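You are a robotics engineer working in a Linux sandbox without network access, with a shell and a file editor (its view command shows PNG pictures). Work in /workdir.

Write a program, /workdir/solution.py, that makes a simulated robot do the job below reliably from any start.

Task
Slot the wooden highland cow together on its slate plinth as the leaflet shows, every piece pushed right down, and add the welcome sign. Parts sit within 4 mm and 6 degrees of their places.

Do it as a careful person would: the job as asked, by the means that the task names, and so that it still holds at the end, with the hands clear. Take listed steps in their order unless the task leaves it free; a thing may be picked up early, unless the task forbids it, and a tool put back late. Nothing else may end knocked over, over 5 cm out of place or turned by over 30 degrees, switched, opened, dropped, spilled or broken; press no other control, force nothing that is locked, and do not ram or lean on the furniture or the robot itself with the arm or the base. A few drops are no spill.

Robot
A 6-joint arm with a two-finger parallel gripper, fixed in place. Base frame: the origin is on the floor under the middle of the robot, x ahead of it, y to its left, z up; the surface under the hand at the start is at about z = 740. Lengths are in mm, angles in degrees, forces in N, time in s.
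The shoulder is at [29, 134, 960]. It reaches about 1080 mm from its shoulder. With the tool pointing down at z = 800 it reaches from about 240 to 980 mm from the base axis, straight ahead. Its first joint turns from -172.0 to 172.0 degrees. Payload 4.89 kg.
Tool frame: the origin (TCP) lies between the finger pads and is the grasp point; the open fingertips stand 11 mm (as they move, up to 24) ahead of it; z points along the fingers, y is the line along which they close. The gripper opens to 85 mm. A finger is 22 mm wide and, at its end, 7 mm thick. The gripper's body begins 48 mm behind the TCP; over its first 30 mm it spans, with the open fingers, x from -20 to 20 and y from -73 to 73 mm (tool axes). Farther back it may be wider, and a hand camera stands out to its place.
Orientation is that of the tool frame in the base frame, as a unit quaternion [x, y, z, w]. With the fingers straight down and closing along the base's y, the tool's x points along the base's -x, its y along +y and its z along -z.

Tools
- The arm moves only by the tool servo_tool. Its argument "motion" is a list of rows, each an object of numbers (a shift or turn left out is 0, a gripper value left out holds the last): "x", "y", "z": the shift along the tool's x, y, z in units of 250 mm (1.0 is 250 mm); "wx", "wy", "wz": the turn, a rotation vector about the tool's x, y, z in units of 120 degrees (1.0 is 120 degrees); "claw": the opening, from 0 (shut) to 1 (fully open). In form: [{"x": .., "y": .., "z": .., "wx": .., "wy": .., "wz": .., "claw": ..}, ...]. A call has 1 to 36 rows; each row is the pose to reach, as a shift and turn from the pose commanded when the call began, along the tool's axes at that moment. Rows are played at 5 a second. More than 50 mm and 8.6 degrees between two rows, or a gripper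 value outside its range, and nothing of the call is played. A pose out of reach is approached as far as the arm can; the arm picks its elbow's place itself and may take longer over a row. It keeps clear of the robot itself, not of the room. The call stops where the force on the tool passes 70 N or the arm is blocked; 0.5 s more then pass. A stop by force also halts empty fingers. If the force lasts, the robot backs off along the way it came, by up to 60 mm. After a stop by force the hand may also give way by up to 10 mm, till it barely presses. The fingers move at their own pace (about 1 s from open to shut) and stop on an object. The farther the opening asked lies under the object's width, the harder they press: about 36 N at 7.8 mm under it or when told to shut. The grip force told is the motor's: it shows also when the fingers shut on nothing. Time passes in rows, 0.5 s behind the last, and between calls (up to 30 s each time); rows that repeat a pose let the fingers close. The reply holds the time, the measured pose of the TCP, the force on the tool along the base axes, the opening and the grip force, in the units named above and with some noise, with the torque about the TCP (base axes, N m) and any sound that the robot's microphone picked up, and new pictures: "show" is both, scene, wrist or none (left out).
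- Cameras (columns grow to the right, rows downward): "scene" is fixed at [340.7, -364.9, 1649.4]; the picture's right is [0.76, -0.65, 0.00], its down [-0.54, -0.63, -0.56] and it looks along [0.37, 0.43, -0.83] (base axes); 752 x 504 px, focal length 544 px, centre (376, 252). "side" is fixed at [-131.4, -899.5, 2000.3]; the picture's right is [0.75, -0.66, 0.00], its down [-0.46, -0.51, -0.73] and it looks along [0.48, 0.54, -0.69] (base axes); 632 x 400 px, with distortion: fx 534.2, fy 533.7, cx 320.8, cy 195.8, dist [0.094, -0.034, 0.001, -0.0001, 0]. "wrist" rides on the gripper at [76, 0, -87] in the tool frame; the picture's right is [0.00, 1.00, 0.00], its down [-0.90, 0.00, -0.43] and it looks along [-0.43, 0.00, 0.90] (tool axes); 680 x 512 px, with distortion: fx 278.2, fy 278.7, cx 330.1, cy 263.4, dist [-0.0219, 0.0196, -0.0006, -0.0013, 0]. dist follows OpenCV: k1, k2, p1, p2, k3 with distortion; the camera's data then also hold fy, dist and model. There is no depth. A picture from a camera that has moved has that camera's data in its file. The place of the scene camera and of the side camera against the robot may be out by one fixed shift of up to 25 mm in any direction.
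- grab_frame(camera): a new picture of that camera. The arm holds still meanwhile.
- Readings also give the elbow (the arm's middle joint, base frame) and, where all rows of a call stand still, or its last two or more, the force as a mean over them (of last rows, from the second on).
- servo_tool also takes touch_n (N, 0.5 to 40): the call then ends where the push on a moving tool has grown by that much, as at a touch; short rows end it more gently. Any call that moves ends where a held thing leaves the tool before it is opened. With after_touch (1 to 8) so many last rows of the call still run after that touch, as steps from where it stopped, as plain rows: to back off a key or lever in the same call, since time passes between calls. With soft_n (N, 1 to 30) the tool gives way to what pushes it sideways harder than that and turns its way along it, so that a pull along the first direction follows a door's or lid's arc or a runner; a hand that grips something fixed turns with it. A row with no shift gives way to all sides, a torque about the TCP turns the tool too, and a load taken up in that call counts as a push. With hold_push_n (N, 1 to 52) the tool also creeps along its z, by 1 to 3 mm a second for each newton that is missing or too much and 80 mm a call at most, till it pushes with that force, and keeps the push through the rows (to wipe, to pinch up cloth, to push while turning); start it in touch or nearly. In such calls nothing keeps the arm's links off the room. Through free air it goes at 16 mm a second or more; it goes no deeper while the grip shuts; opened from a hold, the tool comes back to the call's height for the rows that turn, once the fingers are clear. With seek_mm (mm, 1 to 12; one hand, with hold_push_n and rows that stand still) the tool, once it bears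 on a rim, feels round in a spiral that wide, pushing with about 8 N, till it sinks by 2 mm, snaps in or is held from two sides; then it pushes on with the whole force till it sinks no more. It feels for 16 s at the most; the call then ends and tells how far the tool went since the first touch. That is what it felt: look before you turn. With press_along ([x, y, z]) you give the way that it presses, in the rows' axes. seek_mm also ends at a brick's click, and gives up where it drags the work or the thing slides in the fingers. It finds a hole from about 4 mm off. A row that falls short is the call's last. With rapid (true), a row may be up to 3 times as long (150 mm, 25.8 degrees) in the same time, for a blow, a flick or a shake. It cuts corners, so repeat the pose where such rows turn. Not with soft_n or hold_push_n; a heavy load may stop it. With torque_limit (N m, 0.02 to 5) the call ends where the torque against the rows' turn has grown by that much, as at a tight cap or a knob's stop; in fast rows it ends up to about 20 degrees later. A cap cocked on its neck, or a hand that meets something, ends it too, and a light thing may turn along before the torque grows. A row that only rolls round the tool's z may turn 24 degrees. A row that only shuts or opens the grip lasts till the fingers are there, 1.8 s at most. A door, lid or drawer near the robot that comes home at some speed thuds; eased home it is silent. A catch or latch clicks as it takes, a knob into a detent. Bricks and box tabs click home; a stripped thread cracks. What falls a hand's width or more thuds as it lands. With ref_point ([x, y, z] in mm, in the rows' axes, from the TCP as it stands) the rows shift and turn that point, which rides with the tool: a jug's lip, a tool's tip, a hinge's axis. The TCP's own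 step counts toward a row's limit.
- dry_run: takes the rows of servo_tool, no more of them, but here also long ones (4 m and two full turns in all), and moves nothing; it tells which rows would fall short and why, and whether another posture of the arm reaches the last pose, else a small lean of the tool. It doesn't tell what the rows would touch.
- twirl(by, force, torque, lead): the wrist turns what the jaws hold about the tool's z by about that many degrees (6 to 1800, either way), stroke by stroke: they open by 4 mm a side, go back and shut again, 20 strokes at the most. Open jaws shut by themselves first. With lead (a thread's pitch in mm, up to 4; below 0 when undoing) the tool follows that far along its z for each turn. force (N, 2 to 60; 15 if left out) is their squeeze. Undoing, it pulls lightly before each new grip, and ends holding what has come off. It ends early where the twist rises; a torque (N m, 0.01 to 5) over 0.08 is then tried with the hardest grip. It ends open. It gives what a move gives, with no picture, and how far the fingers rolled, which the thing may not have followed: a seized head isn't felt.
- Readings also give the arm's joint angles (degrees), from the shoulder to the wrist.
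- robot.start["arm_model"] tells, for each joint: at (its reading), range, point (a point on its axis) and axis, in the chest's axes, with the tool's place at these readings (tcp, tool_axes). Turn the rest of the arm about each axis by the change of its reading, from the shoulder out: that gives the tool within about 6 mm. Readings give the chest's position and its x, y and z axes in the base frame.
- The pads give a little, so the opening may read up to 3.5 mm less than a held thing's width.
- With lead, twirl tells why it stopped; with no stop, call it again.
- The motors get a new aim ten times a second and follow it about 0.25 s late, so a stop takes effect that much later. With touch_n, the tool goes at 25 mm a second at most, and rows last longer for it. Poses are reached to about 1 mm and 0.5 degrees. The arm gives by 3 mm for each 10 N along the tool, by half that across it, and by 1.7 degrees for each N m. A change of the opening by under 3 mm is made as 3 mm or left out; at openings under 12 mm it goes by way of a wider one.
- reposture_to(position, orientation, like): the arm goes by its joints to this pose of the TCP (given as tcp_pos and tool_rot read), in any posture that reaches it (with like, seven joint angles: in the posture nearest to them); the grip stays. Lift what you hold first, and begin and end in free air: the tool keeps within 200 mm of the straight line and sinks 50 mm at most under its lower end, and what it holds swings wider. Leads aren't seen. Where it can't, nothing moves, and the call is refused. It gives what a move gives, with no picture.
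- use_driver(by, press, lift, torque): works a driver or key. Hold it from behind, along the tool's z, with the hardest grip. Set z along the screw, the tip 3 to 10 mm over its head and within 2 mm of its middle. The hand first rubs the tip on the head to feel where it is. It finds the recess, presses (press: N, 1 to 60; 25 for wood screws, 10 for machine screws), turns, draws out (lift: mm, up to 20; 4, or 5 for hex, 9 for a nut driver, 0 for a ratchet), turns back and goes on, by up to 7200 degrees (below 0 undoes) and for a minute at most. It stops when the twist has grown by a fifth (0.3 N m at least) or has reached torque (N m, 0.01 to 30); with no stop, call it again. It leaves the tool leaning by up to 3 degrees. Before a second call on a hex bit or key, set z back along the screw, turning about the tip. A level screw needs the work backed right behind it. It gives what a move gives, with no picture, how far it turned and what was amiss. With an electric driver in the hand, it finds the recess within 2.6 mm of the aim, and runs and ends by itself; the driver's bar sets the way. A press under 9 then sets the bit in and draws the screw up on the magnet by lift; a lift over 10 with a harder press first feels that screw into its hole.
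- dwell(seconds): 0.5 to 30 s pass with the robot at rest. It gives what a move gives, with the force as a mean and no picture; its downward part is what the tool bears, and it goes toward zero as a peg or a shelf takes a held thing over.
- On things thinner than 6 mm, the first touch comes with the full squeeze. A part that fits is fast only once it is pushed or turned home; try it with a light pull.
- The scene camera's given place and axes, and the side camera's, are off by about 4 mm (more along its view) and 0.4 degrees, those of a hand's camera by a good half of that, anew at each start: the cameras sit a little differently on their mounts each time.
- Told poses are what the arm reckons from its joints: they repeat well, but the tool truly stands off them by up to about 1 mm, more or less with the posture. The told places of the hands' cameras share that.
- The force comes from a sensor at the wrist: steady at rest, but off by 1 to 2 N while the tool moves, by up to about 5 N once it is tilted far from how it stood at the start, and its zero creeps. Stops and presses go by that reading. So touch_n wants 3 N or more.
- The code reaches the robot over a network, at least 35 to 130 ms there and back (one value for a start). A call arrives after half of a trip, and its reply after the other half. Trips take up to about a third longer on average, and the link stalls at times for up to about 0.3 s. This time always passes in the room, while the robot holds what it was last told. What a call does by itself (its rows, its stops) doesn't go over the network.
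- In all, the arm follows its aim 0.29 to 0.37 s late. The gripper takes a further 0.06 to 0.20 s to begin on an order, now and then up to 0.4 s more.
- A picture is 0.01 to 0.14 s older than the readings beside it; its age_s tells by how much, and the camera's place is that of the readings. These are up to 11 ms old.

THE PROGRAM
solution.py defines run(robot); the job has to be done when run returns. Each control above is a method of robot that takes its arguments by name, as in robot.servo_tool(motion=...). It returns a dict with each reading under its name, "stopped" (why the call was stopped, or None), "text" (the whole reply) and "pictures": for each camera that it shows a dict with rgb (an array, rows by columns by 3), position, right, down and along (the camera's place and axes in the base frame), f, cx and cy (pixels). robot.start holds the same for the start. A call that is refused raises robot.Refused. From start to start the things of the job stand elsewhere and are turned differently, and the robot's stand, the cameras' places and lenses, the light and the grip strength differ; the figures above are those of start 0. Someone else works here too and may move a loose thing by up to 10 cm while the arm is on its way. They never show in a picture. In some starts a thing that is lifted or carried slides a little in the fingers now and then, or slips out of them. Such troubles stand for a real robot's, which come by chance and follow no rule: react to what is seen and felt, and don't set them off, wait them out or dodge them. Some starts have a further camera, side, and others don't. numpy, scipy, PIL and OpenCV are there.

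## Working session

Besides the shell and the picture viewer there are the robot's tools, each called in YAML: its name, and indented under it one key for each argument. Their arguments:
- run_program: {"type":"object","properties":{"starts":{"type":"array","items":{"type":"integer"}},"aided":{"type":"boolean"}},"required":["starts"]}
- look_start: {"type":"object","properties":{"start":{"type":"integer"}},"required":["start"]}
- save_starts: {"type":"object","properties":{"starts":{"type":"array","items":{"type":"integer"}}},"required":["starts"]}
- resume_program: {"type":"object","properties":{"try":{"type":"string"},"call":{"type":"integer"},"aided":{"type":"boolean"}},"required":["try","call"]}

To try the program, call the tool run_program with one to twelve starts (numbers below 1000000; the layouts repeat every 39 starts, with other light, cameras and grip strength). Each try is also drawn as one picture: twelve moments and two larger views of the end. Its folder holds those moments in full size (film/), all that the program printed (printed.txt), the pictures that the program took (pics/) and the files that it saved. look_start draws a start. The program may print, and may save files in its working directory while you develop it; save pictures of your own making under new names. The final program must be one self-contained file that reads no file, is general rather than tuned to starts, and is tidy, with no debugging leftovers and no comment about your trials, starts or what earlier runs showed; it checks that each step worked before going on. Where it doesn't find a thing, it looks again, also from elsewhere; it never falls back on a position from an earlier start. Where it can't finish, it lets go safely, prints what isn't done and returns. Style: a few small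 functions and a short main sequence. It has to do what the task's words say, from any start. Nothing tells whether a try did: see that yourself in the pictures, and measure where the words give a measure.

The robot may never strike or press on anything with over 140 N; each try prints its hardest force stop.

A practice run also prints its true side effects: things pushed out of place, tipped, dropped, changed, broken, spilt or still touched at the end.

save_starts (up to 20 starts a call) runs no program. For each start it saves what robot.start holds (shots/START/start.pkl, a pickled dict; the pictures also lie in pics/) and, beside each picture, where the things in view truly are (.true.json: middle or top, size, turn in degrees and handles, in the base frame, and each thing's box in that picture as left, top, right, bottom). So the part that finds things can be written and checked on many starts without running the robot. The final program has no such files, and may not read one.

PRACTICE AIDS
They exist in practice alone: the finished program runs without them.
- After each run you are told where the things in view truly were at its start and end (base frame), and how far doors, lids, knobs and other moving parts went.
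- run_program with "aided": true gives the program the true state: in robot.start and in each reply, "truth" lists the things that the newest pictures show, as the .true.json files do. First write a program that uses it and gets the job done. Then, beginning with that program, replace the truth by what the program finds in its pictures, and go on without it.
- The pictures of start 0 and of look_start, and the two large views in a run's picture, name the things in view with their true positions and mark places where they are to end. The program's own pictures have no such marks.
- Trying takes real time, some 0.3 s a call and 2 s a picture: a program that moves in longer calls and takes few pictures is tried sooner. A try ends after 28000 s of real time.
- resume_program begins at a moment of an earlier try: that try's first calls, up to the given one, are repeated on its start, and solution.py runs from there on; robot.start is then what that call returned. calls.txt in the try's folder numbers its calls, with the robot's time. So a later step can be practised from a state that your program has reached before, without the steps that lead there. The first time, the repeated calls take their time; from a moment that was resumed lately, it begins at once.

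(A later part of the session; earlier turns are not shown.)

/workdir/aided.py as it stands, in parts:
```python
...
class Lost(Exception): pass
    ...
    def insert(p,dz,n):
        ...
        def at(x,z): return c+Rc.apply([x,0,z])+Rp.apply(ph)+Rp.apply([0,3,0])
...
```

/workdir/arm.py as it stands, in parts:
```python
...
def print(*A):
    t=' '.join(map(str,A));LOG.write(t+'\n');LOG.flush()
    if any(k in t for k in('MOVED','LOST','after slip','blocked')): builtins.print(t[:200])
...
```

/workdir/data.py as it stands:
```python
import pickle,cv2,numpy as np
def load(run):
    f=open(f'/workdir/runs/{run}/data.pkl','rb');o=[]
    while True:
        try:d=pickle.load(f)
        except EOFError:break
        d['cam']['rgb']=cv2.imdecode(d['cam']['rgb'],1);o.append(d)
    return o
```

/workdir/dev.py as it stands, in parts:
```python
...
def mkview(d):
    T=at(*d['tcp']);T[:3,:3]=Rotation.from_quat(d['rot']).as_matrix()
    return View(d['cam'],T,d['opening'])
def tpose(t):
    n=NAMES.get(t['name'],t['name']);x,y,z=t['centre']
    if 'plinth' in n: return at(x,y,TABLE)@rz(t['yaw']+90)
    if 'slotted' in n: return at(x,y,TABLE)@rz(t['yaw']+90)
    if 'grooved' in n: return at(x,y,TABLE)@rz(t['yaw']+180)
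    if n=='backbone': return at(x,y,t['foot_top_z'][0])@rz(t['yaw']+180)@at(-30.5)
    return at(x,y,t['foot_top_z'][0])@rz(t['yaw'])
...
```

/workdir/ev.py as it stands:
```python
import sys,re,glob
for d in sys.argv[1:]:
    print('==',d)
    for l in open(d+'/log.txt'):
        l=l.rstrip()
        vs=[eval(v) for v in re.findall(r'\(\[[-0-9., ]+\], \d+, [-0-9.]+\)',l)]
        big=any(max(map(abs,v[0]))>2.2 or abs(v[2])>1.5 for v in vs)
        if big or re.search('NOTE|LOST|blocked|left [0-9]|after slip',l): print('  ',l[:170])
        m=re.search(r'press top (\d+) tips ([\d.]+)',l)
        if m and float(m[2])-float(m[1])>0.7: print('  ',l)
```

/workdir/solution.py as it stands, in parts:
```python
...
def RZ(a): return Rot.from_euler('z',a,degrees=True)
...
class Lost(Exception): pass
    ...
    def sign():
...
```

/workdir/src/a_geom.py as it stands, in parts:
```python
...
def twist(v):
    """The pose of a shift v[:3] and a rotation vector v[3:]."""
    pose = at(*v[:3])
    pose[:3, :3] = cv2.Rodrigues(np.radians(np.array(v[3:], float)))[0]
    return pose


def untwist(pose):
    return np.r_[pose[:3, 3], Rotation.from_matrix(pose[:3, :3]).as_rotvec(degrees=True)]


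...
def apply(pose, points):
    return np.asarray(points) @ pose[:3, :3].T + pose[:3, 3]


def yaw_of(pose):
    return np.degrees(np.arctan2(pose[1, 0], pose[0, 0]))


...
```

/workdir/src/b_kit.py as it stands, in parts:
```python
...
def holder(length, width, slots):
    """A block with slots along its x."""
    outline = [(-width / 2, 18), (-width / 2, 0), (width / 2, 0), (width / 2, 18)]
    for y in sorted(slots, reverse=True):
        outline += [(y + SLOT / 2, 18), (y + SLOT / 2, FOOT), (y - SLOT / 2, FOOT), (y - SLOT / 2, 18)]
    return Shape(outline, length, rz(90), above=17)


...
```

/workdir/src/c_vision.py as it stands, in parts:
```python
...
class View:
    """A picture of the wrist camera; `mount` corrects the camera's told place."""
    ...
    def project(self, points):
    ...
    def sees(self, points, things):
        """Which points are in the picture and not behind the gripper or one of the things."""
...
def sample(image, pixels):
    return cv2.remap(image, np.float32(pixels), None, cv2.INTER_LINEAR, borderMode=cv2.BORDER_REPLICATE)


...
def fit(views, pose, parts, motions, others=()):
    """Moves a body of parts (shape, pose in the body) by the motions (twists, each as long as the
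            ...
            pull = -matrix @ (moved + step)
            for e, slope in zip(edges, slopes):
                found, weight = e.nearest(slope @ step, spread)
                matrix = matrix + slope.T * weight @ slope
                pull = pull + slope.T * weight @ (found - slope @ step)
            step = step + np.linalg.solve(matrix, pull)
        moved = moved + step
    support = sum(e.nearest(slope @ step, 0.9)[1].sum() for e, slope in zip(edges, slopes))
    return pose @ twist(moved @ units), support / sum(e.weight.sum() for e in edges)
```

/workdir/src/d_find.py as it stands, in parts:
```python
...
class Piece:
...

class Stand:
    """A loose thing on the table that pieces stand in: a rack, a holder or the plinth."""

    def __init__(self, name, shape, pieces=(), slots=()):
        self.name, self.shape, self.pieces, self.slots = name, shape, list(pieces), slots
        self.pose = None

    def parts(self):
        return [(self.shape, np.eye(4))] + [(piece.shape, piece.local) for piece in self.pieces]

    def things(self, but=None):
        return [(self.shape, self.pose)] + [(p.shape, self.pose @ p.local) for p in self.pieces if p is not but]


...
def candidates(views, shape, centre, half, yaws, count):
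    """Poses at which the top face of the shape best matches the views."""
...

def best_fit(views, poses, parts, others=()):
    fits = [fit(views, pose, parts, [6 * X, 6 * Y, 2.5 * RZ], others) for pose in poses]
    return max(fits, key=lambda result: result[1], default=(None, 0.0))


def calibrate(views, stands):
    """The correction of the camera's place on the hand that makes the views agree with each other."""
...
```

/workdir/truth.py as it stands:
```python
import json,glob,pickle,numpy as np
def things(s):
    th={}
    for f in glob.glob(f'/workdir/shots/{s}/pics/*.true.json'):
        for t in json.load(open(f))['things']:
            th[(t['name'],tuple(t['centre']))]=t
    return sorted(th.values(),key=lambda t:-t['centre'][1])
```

```bash
cd /workdir && cat > /tmp/x.py <<'E'
import sys;sys.path.insert(0,'/workdir')
from dev import *
D=data.load('014_start1')
ims=[]
for tag,k in [('look cow face',0),('look cow muzzle',0),('look welcome sign',0),('calib',0),('calib',2),('end',0)]:
    d=[d for d in D if d['tag']==tag][k]
    ims.append(d['cam']['rgb'][...,::-1])
cv2.imwrite('v/a.png',np.vstack([np.hstack(ims[:3]),np.hstack(ims[3:])]))
E
python /tmp/x.py; python ev.py runs/014_start{0,10,38} | cut -c1-220
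```

```text
== runs/014_start0
   grip cow backbone al 0.0 be 0.0 #52 opening 5.9 ([0.0, -0.2, 0.3], 0, 0.0) ([4.7, -0.5, -14.1], 0, 0.0)
    held cow backbone #57 5.9 ([4.3, -0.3, -14.2], 0, 0.0) ([4.9, -0.1, -14.5], 0, 0.0) SLID
   grip large rib al 0.0 be 0 #95 opening 5.9 ([-0.2, 0.4, 0.4], 0, 0.0) ([-0.2, 0.7, -3.4], 0, 0.0)
    held large rib #100 5.9 ([-0.4, 0.5, -4.2], 0, 0.0) ([-0.2, 0.3, -3.8], 0, 0.0) SLID
    held cow fringe #276 5.9 ([-0.8, -0.4, -5.1], 0, 0.0) ([-0.6, 0.0, -5.2], 0, 1.0) SLID
   NOTE call 320 552.2 [789.7 -93.9 991.7] 0.0 ['stopped in row 4: the held thing left the tool; the commanded pose is now the measured one']
   LOST cow tail [('cow tail', [702.0, -117.0, 754.0], -3.0, 91, [739.0, 769.0])]
== runs/014_start10
   grip pair of legs al -1.0 be 0 #16 opening 6.0 ([0.0, 0.5, -0.0], 0, 0.0) ([-0.3, -0.4, -13.4], 0, 0.0)
    held pair of legs #21 6.0 ([-0.8, 0.3, -13.3], 1, 0.0) ([-0.7, -0.0, -13.3], 0, 0.0) SLID
    held cow backbone #63 6.0 ([-0.1, 0.1, -0.1], 0, 2.0) ([0.3, -0.2, 0.4], 0, 1.0)
   NOTE call 126 217.6 [937.2  75.9 993.5] 6.0 ['out of reach, approached as far as the arm can: row 1 (row 1: joint 3 at its end (1 is at the shoulder); short by 4.0 mm and
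   NOTE call 213 368.0 [935.2 113.2 983.8] 6.0 ['out of reach, approached as far as the arm can: row 8 (row 8: joint 3 at its end (1 is at the shoulder); short by 11.0 mm an
   NOTE call 214 368.9 [936.1 116.2 983.8] 6.0 ['out of reach, approached as far as the arm can: row 1 (row 1: joint 3 at its end (1 is at the shoulder); short by 8.0 mm and
   NOTE call 235 402.8 [922.4 178.9 995. ] 6.0 ['out of reach, approached as far as the arm can: row 5 (row 5: joint 3 at its end (1 is at the shoulder); short by 40.0 mm an
   NOTE call 236 403.7 [925.4 171.  994.6] 6.0 ['out of reach, approached as far as the arm can: row 1 (row 1: joint 3 at its end (1 is at the shoulder); short by 30.0 mm an
   NOTE call 257 437.4 [919.2 227.7 970.1] 6.0 ['out of reach, approached as far as the arm can: row 2 (row 2: joint 3 at its end (1 is at the shoulder); short by 23.0 mm an
   NOTE call 258 438.3 [921.3 224.6 970.5] 6.0 ['out of reach, approached as far as the arm can: row 1 (row 1: joint 3 at its end (1 is at the shoulder); short by 24.0 mm an
   NOTE call 259 439.2 [931.4 211.  954.4] 6.0 ['out of reach, approached as far as the arm can: row 1 (row 1: joint 3 at its end (1 is at the shoulder); short by 12.0 mm an
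   NOTE call 260 441.1 [942.2 198.5 932.5] 6.0 ['out of reach, approached as far as the arm can: row 6 (row 6: joint 3 at its end (1 is at the shoulder); short by 6.0 mm and
   NOTE call 261 442.8 [945.9 193.4 921. ] 6.0 ['out of reach, approached as far as the arm can: row 4 (row 4: joint 3 at its end (1 is at the shoulder); short by 5.0 mm and
    in cow muzzle left 10.0 #262 [954.4, 188.0, 876.2] e [-0.5  0.6 -0.2] [-0.2 -0.  -0.1] F [-0.1, 0.9, 3.0] 6.0 touch
    in cow muzzle left 11.3 #266 [955.2, 186.3, 877.5] e [-0.3  0.4  0. ] [0. 0. 0.] F [0.1, 1.0, 2.9] 6.0 touch
   NOTE call 287 488.8 [935.4 143.9 972.6] 6.0 ['out of reach, approached as far as the arm can: row 11 (row 11: joint 3 at its end (1 is at the shoulder); short by 22.0 mm 
   NOTE call 288 489.8 [935.7 147.3 973.4] 6.0 ['out of reach, approached as far as the arm can: row 1 (row 1: joint 3 at its end (1 is at the shoulder); short by 18.0 mm an
    in cow fringe left 11.8 #292 [939.6, 165.8, 913.0] e [-0.4  0.8  0. ] [0.  0.1 0.3] F [-0.5, 0.8, 3.0] 6.0 touch
    in cow fringe left 12.2 #296 [938.5, 165.5, 913.4] e [0.  0.5 0. ] [0.  0.1 0.3] F [-0.1, 0.7, 2.8] 6.0 touch
   grip welcome sign al 0 be 15.0 #319 opening 6.0 ([0.1, -1.2, -2.6], 11, 0.0) ([-0.3, -0.1, -3.5], 13, 1.0)
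    held sign ([-0.5, -0.3, -3.0], 19, 0.0)
   NOTE call 343 577.6 [ 821.7 -146.9  843.6] 0.0 ['stopped in row 5: the held thing left the tool; the commanded pose is now the measured one']
   grip cow tail al 0.0 be 0 #344 opening 0.0 ([-0.7, 0.4, 0.3], 0, 0.0) ([0.1, -0.4, -114.4], 0, 0.0)
     after slip [('cow tail', [822.0, -147.0, 778.0], 26.0, 0, [746.0, 810.0])]
== runs/014_start38
   grip pair of legs al 0.0 be 0 #34 opening 6.0 ([-0.9, 0.2, -0.8], 0, 0.0) ([-0.6, 0.4, -2.7], 0, 0.0)
    held pair of legs #39 6.0 ([-0.4, 0.5, -2.6], 0, 1.0) ([-0.5, -0.0, -2.2], 0, 0.0)
   NOTE call 146 251.4 [ 934.6 -106.5  993.3] 6.0 ['out of reach, approached as far as the arm can: row 4 (row 4: joint 3 at its end (1 is at the shoulder); short by 11.0 mm
   NOTE call 147 253.2 [ 935.7 -101.6  993. ] 6.0 ['out of reach, approached as far as the arm can: row 1 (row 1: joint 3 at its end (1 is at the shoulder); short by 8.0 mm 
    held medium rib #149 6.0 ([0.1, -0.2, -0.1], 0, 1.0) ([0.3, 0.3, -0.1], 1, 2.0)
   NOTE call 190 324.7 [ 935.8 -129.4  981.6] 6.0 ['out of reach, approached as far as the arm can: row 6 (row 6: joint 3 at its end (1 is at the shoulder); short by 10.0 mm
   NOTE call 191 325.6 [ 936.3 -124.5  981.4] 6.0 ['out of reach, approached as far as the arm can: row 1 (row 1: joint 3 at its end (1 is at the shoulder); short by 6.0 mm 
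   NOTE call 256 429.3 [943.2  97.7 970.9] 6.0 ['out of reach, approached as far as the arm can: row 5 (row 5: joint 3 at its end (1 is at the shoulder); short by 19.0 mm an
   NOTE call 257 430.2 [944.3  95.4 969.3] 6.0 ['out of reach, approached as far as the arm can: row 1 (row 1: joint 3 at its end (1 is at the shoulder); short by 16.0 mm an
    held cow muzzle #259 6.0 ([0.6, -0.2, -3.1], 4, 2.0) ([0.3, -0.2, -2.4], 4, 2.0)
     after slip [('welcome sign', [1037.0, -354.0, 765.0], -109.0, 0, [746.0, 784.0])]
   grip welcome sign al 0 be 25.0 #319 opening 0.0 ([1.0, 7.6, -7.2], 5, 0.0) None
     after slip [('welcome sign', [1035.0, -354.0, 765.0], -109.0, 5, [746.0, 784.0])]
   grip welcome sign al 0 be 24.0 #334 opening 6.0 ([0.6, -1.6, -3.8], 19, 0.0) ([-0.2, -0.7, -2.6], 22, -1.0)
    held sign ([0.0, -0.8, -3.1], 19, 0.0)
   NOTE call 361 589.0 [ 924.1 -170.2  991.1] 6.0 ['out of reach, approached as far as the arm can: row 2 (row 2: joint 3 at its end (1 is at the shoulder); short by 31.0 mm
   NOTE call 362 589.9 [ 927.4 -160.9  990.7] 6.0 ['out of reach, approached as far as the arm can: row 1 (row 1: joint 3 at its end (1 is at the shoulder); short by 21.0 mm
```

View /workdir/v/a.png

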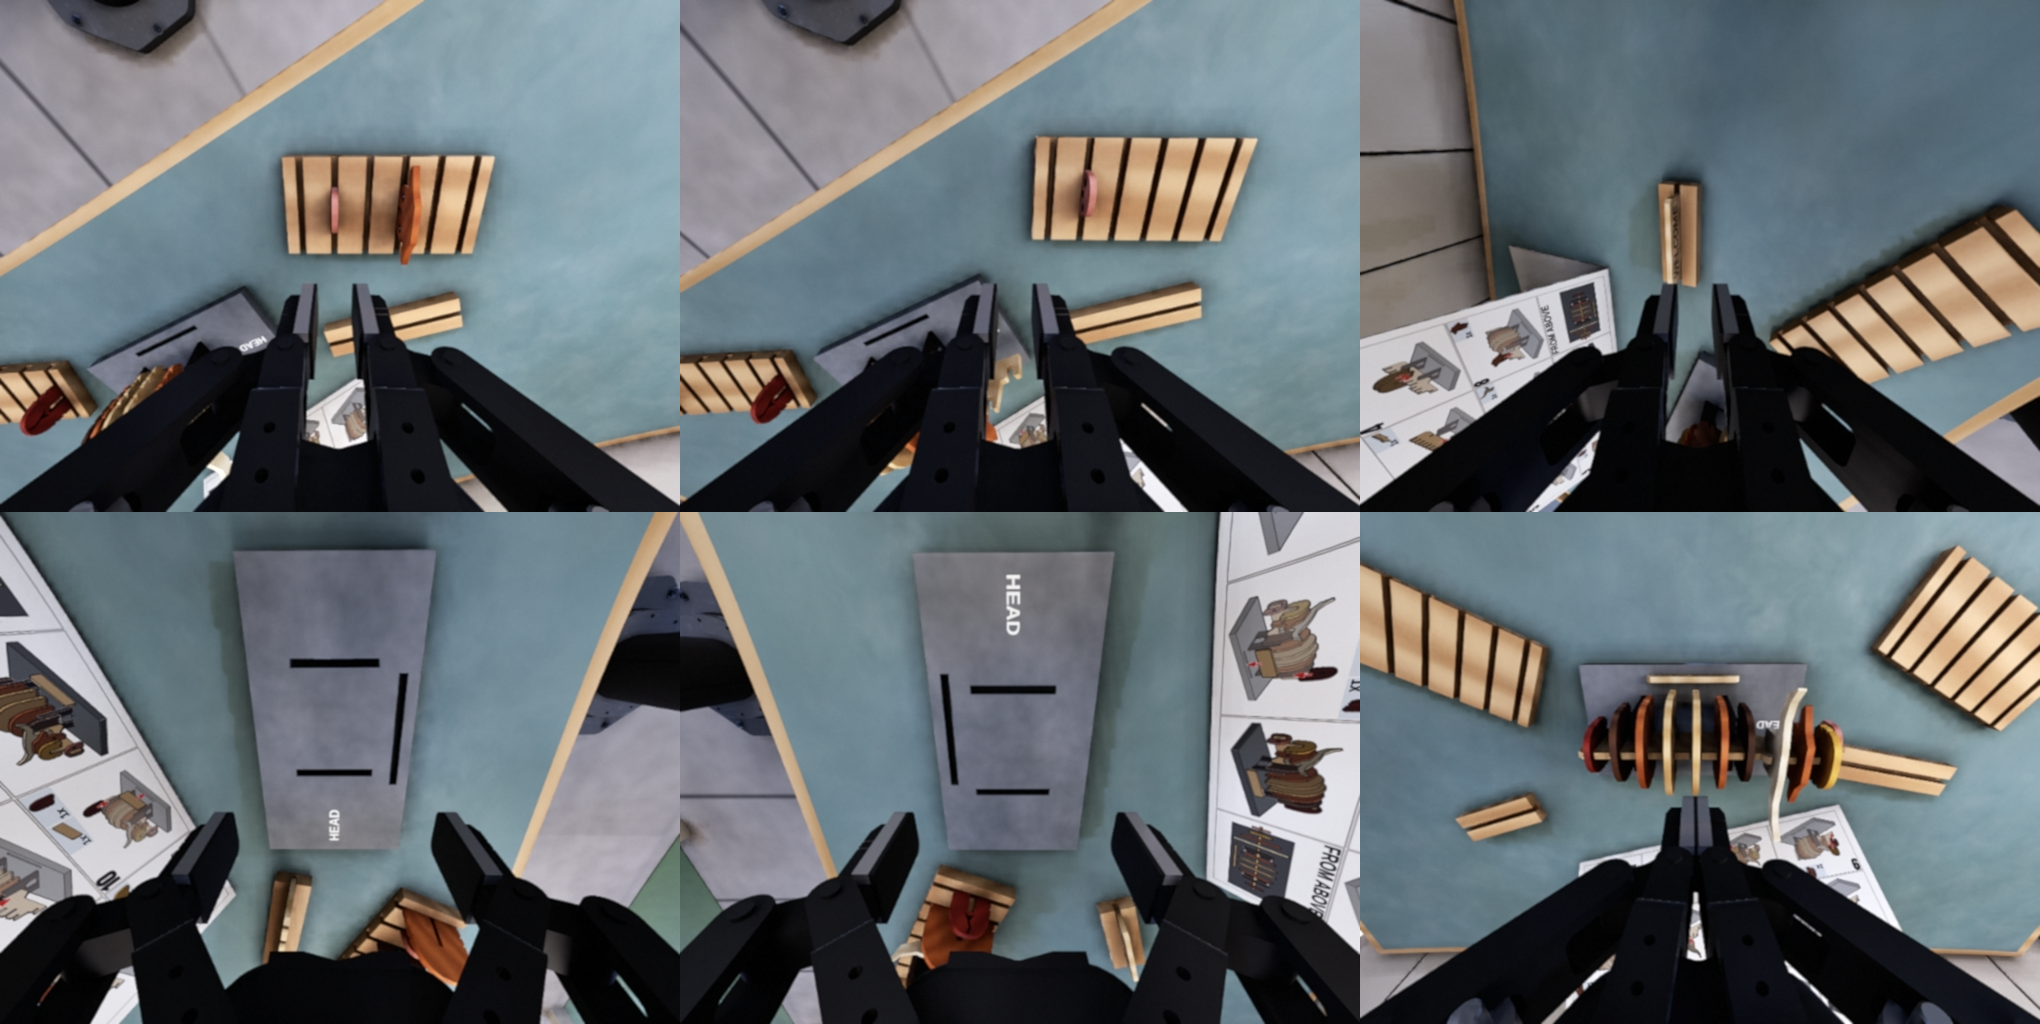

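```bash
cd /workdir && cat > /tmp/x.py <<'E'
import sys;sys.path.insert(0,'/workdir')
from dev import *
rows=[]
DD=[d for r in ('014_start1','014_start2','014_start21','014_start0') for d in data.load(r)]
for n in ('cow face','cow muzzle','welcome sign','cow fringe','cow tail'):
    row=[]
    for side in (1,-1):
        best=[]
        for d in DD:
            for t in d['truth']:
                if t['name']==n and t['foot_top_z'][0]<748:
                    P=tpose(t);e=apply(inv(P),d['cam']['position'])-[0,0,30];q=side*e[1]/norm(e)**2
                    best.append((q,d,P))
        best.sort(key=lambda b:-b[0]);k=0
        for q,d,P in best:
            v=mkview(d);g=np.stack(np.meshgrid(np.arange(-60,60,.5)*-side,[0],np.arange(80,-5,-.5),indexing='ij'),-1)[:,0].transpose(1,0,2)
            if not v.sees(apply(P,[[0,0,35.],[20,0,30],[-20,0,30]]),[]).all(): continue
            row.append(sample(d['cam']['rgb'],v.project(apply(P,g)))[...,::-1]);k+=1
            if k==3: break
        while k<3: row.append(np.zeros((170,240,3),np.uint8));k+=1
    rows.append(np.hstack(row))
cv2.imwrite('v/a.png',np.vstack(rows))
E
python /tmp/x.py
```

```text
(no output)
```

View /workdir/v/a.png

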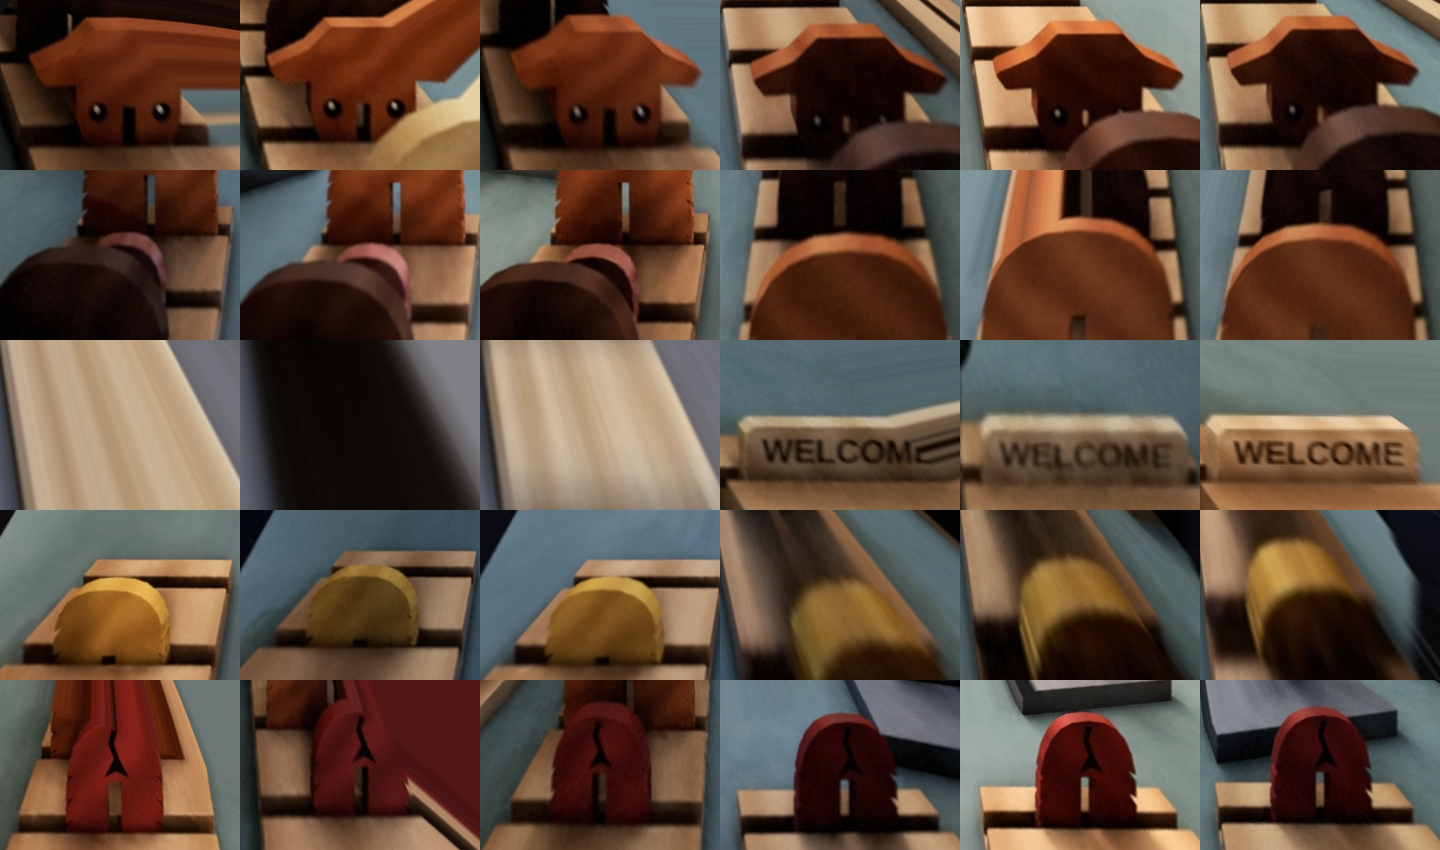

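```bash
cd /workdir && cat > src/e_arm.py <<'E'


# ---------------------------------------------------------------- the arm

DOWN = ry(180)    # the fingers point down and the camera is toward -x
CLEAR = 955.0     # with the TCP at this height, the empty hand passes over everything


class Trouble(Exception):
    """A step didn't work."""


def reachable(pose):
    along = pose[:3, 2]
    wrist = pose[:3, 3] - 242 * along - (60, 0, 960)
    azimuth = np.arctan2(wrist[1], wrist[0]) - np.arcsin(min(1, 134 / norm(wrist[:2])))
    across = np.array([-np.sin(azimuth), np.cos(azimuth), 0])
    link = np.cross(along, across)
    return norm(wrist - 100 * link / norm(link) - 134 * across) < 804


def leaned(pose, pivot=None):
    """The pose, leaned toward the robot about the pivot (or the fingertips) till the arm reaches it."""
    x, y, z = apply(pose, (0, 0, TIP)) if pivot is None else pivot
    frame = at(x, y, z) @ rz(np.degrees(np.arctan2(y, x)))
    poses = [frame @ ry(-angle) @ inv(frame) @ pose for angle in range(50)]
    return next(filter(reachable, poses), poses[-1])


def raised(pose, height):
    return at(z=max(0, height - pose[2, 3])) @ pose


class Arm:
    """Keeps track of the commanded pose, `aim`, from which the rows of a call are counted."""

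    def __init__(self, robot):
        self.robot, self.reply, self.mount = robot, robot.start, np.eye(4)
        self.aim = self.pose

    @property
    def pose(self):
        pose = at(*self.reply['tcp_pos'])
        pose[:3, :3] = Rotation.from_quat(self.reply['tool_rot']).as_matrix()
        return pose

    @property
    def holds(self):
        return 3 < self.reply['opening'] < 9

    def move(self, goal=None, opening=None, step=45, turn=8, rest=0, **options):
        """Goes straight to the goal, by rows of `step` mm and `turn` degrees. Tells whether nothing stopped it."""
        way = np.zeros(6) if goal is None else untwist(inv(self.aim) @ goal)
        count = int(np.clip(np.ceil(max(norm(way[:3]) / step, norm(way[3:]) / turn)), 1, 36 - rest))
        grip = {} if opening is None else {'claw': float(opening) / 85}
        rows = [dict(zip(('x', 'y', 'z', 'wx', 'wy', 'wz'), (way * share / np.repeat((250, 120), 3)).tolist()), **grip)
                for share in np.minimum(np.arange(1, count + rest + 1) / count, 1)]
        self.reply = self.robot.servo_tool(motion=rows, **options)
        stopped = self.reply['stopped']
        if 'measured one' in (stopped or '') or 'out of reach' in self.reply['text']:
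            self.aim = self.pose
            return False
        if stopped:
            got = untwist(inv(self.aim) @ self.pose)[:3]
            way = way * np.clip(got @ way[:3] / (way[:3] @ way[:3] + 1e-9), 0, 1)
        self.aim = self.aim @ twist(way)
        return not stopped

    def settle(self, goal, **options):
        """Goes to a goal in free air, and brings the aim in line with the measured pose there."""
        if self.move(goal, rest=1, **options):
            self.aim = self.aim @ twist(untwist(inv(self.aim) @ self.pose) * np.repeat((0.7, 0.3), 3))

    def look(self, goal, **options):
        self.settle(goal, show='wrist', **options)
        view = View(self.reply['pictures']['wrist'], self.pose, self.reply['opening'])
        view.mount = self.mount
        return view

    def rise(self, height=CLEAR):
        if self.aim[2, 3] < height - 2:
            self.move(leaned(raised(self.aim, height)))

    def look_at(self, point, yaw, height, sides):
        """Views of the point from above, with the hand so far to each side."""
        self.rise()
        above = at(*point[:2], height) @ rz(yaw) @ DOWN
        return [self.look(leaned(above @ at(-25, side), point)) for side in sides]
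E
cat > /tmp/x.py <<'E'
import sys;sys.path.insert(0,'/workdir')
from truth import *
import collections
A=collections.defaultdict(list)
for s in range(39):
    for t in things(s):
        if t['size'][1]!=6: A[t['size'][0]].append(t['centre'][:2]+[t['yaw']])
        elif t['name'] in('cow backbone','welcome sign'): A[t['name']].append(t['centre'][:2]+[t['yaw']])
    st=pickle.load(open(f'/workdir/shots/{s}/start.pkl','rb'));A['tcp'].append(st['tcp_pos']);A['rot'].append(st['tool_rot']);A['chest'].append(st['chest position'])
for k,v in A.items(): print(k,len(v),np.min(v,0),np.max(v,0))
print(st.keys())
E
python /tmp/x.py
```

```text
cow backbone 39 [ 820.  156. -107.] [1050.  474.  -59.]
202.0 11 [ 700.  141. -123.] [851. 395. -68.]
welcome sign 39 [ 818. -414. -129.] [1036. -177.  -56.]
tcp 39 [ 327.  -536.   982.5] [ 628.   382.7 1089.6]
rot 39 [-0.003  1.    -0.002 -0.001] [0.001 1.    0.001 0.002]
chest 39 [-3.000e-01 -2.000e-01  9.598e+02] [1.000e-01 2.000e-01 9.602e+02]
236.0 11 [ 644. -402. -110.] [ 848. -241.  -62.]
260.0 4 [790. -50. -90.] [840.  50. -90.]
dict_keys(['stopped', 'text', 'clock', 'tcp_pos', 'tool_rot', 'contact_force', 'moment', 'opening', 'grasp_force', 'joint angles', 'elbow', 'chest position', 'chest axes', 'pictures', 'arm_model'])
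```

```bash
cd /workdir && python - <<'E'
s=open('src/d_find.py').read()
s=s.replace('''class Stand:
    """A loose thing on the table that pieces stand in: a rack, a holder or the plinth."""

    def __init__(self, name, shape, pieces=(), slots=()):
        self.name, self.shape, self.pieces, self.slots = name, shape, list(pieces), slots
        self.pose = None
''','''class Stand:
    """A loose thing on the table that pieces stand in: a rack, a holder or the plinth."""

    def __init__(self, name, shape, pieces=(), slots=()):
        self.name, self.shape, self.pieces, self.slots = name, shape, list(pieces), slots
        self.half = np.abs(shape.points[:, :2]).max(0)
        self.pose = None

    def covers(self, pose, points, margin=0):
        return (np.abs(apply(inv(pose), points)[..., :2]) < self.half + margin).all(-1)
''')
s=s.replace('''def best_fit(views, poses, parts, others=()):
    fits = [fit(views, pose, parts, [6 * X, 6 * Y, 2.5 * RZ], others) for pose in poses]
    return max(fits, key=lambda result: result[1], default=(None, 0.0))
''','''def placings(views, stand, poses, others=()):
    """The stand fitted from each of the poses, as (pose, score), the best first."""
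    fits = [fit(views, pose, stand.parts(), [6 * X, 6 * Y, 2.5 * RZ], others) for pose in poses]
    return sorted(fits, key=lambda found: -found[1])


def arrange(views, stands):
    """Where on the table the stands are: the best fitting places at which none overlaps another."""
    options = []
    for stand in stands:
        poses = candidates(views, stand.shape, (850, 0), (330, 700), np.arange(-90, 90, 2.0), 10)
        options.append(placings(views, stand, [pose @ rz(turn) for pose in poses for turn in (0, 180)])[:12])
    for choice in sorted(itertools.product(*options), key=lambda choice: -sum(score for _, score in choice)):
        pairs = itertools.permutations(zip(stands, choice), 2)
        if not any(a.covers(p, apply(q, b.shape.points[::6]), -5).any() for (a, (p, _)), (b, (q, _)) in pairs):
            return choice
    return [(None, 0.0)] * len(stands)


def identify(views, racks, names):
    """Finds out which of the named pieces stands in which slot of the racks."""
    slots = [(rack, at(0, y, FOOT)) for rack in racks for y in rack.slots]
    for _ in range(2):
        scores = []
        for rack, local in slots:
            others = [(rack.shape, rack.pose)]
            others += [(p.shape, rack.pose @ p.local) for p in rack.pieces if not np.allclose(p.local, local)]
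            fits = {name: fit(views, rack.pose @ local, [(SHAPES[name], np.eye(4))], [2 * X, Y], others)[1]
                    for name in set(names)}
            scores.append([fits[name] for name in names])
        for rack in racks:
            rack.pieces = []
        for row, column in zip(*linear_sum_assignment(scores, maximize=True)):
            slots[row][0].pieces.append(Piece(names[column], slots[row][1]))
    return np.array(scores)
''')
open('src/d_find.py','w').write(s)
s=open('src/c_vision.py').read()
s=s.replace("support / sum(e.weight.sum() for e in edges)","support / (5 + sum(e.weight.sum() for e in edges))")
open('src/c_vision.py','w').write(s)
E
cat > src/f_job.py <<'E'


# ---------------------------------------------------------------- the job

def rack(count):
    slots = RACK_PITCH * (np.arange(count) - (count - 1) / 2)
    return Stand('rack', holder(100, RACK_PITCH * count - 2, slots), slots=slots)


def across(y, z):
    return at(0, y - 10, z)


# In the leaflet's order: the piece, its seat on the plinth, the height of the rim of its slot.
STEPS = [('legs', at(0, y, FOOT), PLINTH_TOP) for y in LEG_SLOTS] + [
    ('backbone', across(0, 60) @ rz(90), 95),
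    ('large rib', across(12, 49), 125), ('large rib', across(-12, 49), 125),
    ('medium rib', across(36, 53), 125), ('medium rib', across(-36, 53), 125),
    ('small rib', across(60, 58), 125), ('small rib', across(-60, 58), 125),
    ('horns', across(83, 93), 135), ('face', across(104, 80), 135),
    ('muzzle', across(146, 70), 107), ('fringe', across(125, 106), 135),
    ('sign', at(SIGN_SLOT, 0, FOOT) @ rz(-90), PLINTH_TOP), ('tail', across(-84, 66), 125)]
# Where the fingertips hold a piece (x, z), and how low over the table they fit in between its neighbours.
GRIPS = {'legs': (0, 64, 0), 'backbone': (0, 40, 0), 'large rib': (0, 72, 126.5), 'medium rib': (0, 64, 126.5),
         'small rib': (0, 54, 126.5), 'horns': (0, 36, 136.5), 'face': (0, 50, 144), 'muzzle': (-17, 22, 102),
         'fringe': (0, 29, 142), 'sign': (38, 25, 0), 'tail': (0, 45, 126.5)}
LONG = 'backbone', 'sign'     # these have holders of their own, and go along the plinth


class Job:
    def __init__(self, robot):
        self.arm = Arm(robot)
        self.plinth = Stand('plinth', PLINTH)
        self.racks = [rack(6), rack(7)]
        self.holders = [Stand("backbone's holder", holder(170, 44, [0]), [Piece('backbone', at(5, 0, FOOT))]),
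                        Stand("sign's holder", holder(120, 44, [0]), [Piece('sign', at(0, 0, FOOT))])]
        self.stands = [self.plinth, *self.racks, *self.holders]

    def things(self, but=None):
        return [thing for stand in self.stands if stand is not but for thing in stand.things(but)]

    def sweep(self, x, yaw):
        self.arm.rise(1020)
        self.arm.move(raised(self.arm.aim, 0)[:, :] @ np.eye(4)) if False else None
        return [self.arm.look(leaned(at(x, y, 1020) @ rz(yaw) @ DOWN)) for y in np.linspace(-450, 420, 6) * np.sign(yaw)]

    def survey(self):
        arm, plinth = self.arm, self.plinth
        views = self.sweep(830, 90)
        (plinth.pose, score), = arrange(views, [plinth])
        print('plinth', plinth.pose[:2, 3], yaw_of(plinth.pose), score)
        near = [arm.look_at(plinth.pose[:3, 3], yaw_of(plinth.pose), 1020, [0])[0]]
        near += [arm.look(leaned(plinth.pose @ at(z=170) @ rz(yaw) @ DOWN)) for yaw in (90, 0, -90)]
        arm.mount = calibrate(near, [plinth])
        print('mount', untwist(arm.mount))
        for view in views + near:
            view.mount = arm.mount
        plinth.pose, score = placings(near, plinth, [plinth.pose])[0]
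        print('plinth', plinth.pose[:2, 3], yaw_of(plinth.pose), score)
        for stand, (pose, score) in zip(self.stands[1:], arrange(views, self.stands[1:])):
            stand.pose = pose
            print(stand.name, pose[:2, 3], yaw_of(pose), score)
        for stand in self.racks:
            if abs(yaw_of(stand.pose)) > 90:
                stand.pose = stand.pose @ rz(180)
        arm.look_at(plinth.pose[:3, 3], 0, 1020, [])
        for stand in self.racks:
            arm.look_at(stand.pose[:3, 3], yaw_of(stand.pose), 980, [-130, 0, 130])


def run(robot):
    job = Job(robot)
    job.survey()
E
sed -i '/if False else None/d' src/f_job.py
cat > hook.py <<'E'


# ---- dev hook
import pickle as _pk, builtins as _bi, sys as _sys
np.set_printoptions(suppress=True, precision=2, linewidth=200)
_LOG = open('log.txt', 'w'); _OUT = open('data.pkl', 'wb'); _N = [0]; _TRUTH = [None]
def print(*A):
    t = ' '.join('%.2f' % a if isinstance(a, (float, np.floating)) else str(a) for a in A)
    _LOG.write('#%d ' % _N[0] + t + '\n'); _LOG.flush()
    if t.startswith(('Not done', '!', 'Done')): _bi.print(t[:300])
_move, _look = Arm.move, Arm.look
def _m(self, goal=None, *a, **k):
    ok = _move(self, goal, *a, **k); _N[0] += 1; r = self.reply
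    if not ok:
        print('  stop', _sys._getframe(1).f_code.co_name, r['tcp_pos'], r['opening'], r['contact_force'], (r['stopped'] or 'OUT OF REACH')[:70])
    return ok
def _l(self, goal, **k):
    v = _look(self, goal, **k); r = self.reply; c = dict(r['pictures']['wrist']); c['rgb'] = cv2.imencode('.png', c['rgb'])[1]
    f = _sys._getframe(1); tags = []
    while f and f.f_code.co_name != 'run':
        if not f.f_code.co_name.startswith('<'): tags.append(f.f_code.co_name)
        f = f.f_back
    _pk.dump(dict(tag=' '.join(tags), cam=c, truth=r.get('truth'), tcp=r['tcp_pos'], rot=r['tool_rot'], opening=r['opening'], call=_N[0], mount=self.mount), _OUT); _OUT.flush()
    return v
Arm.move, Arm.look = _m, _l
E
cat > build.sh <<'E'
#!/bin/sh
cd /workdir
if [ "$1" = final ]; then cat src/*.py > solution.py; else cat src/*.py hook.py $1 > solution.py; fi
python -m py_compile solution.py
E
chmod +x build.sh; ./build.sh
```

```text
(no output)
```

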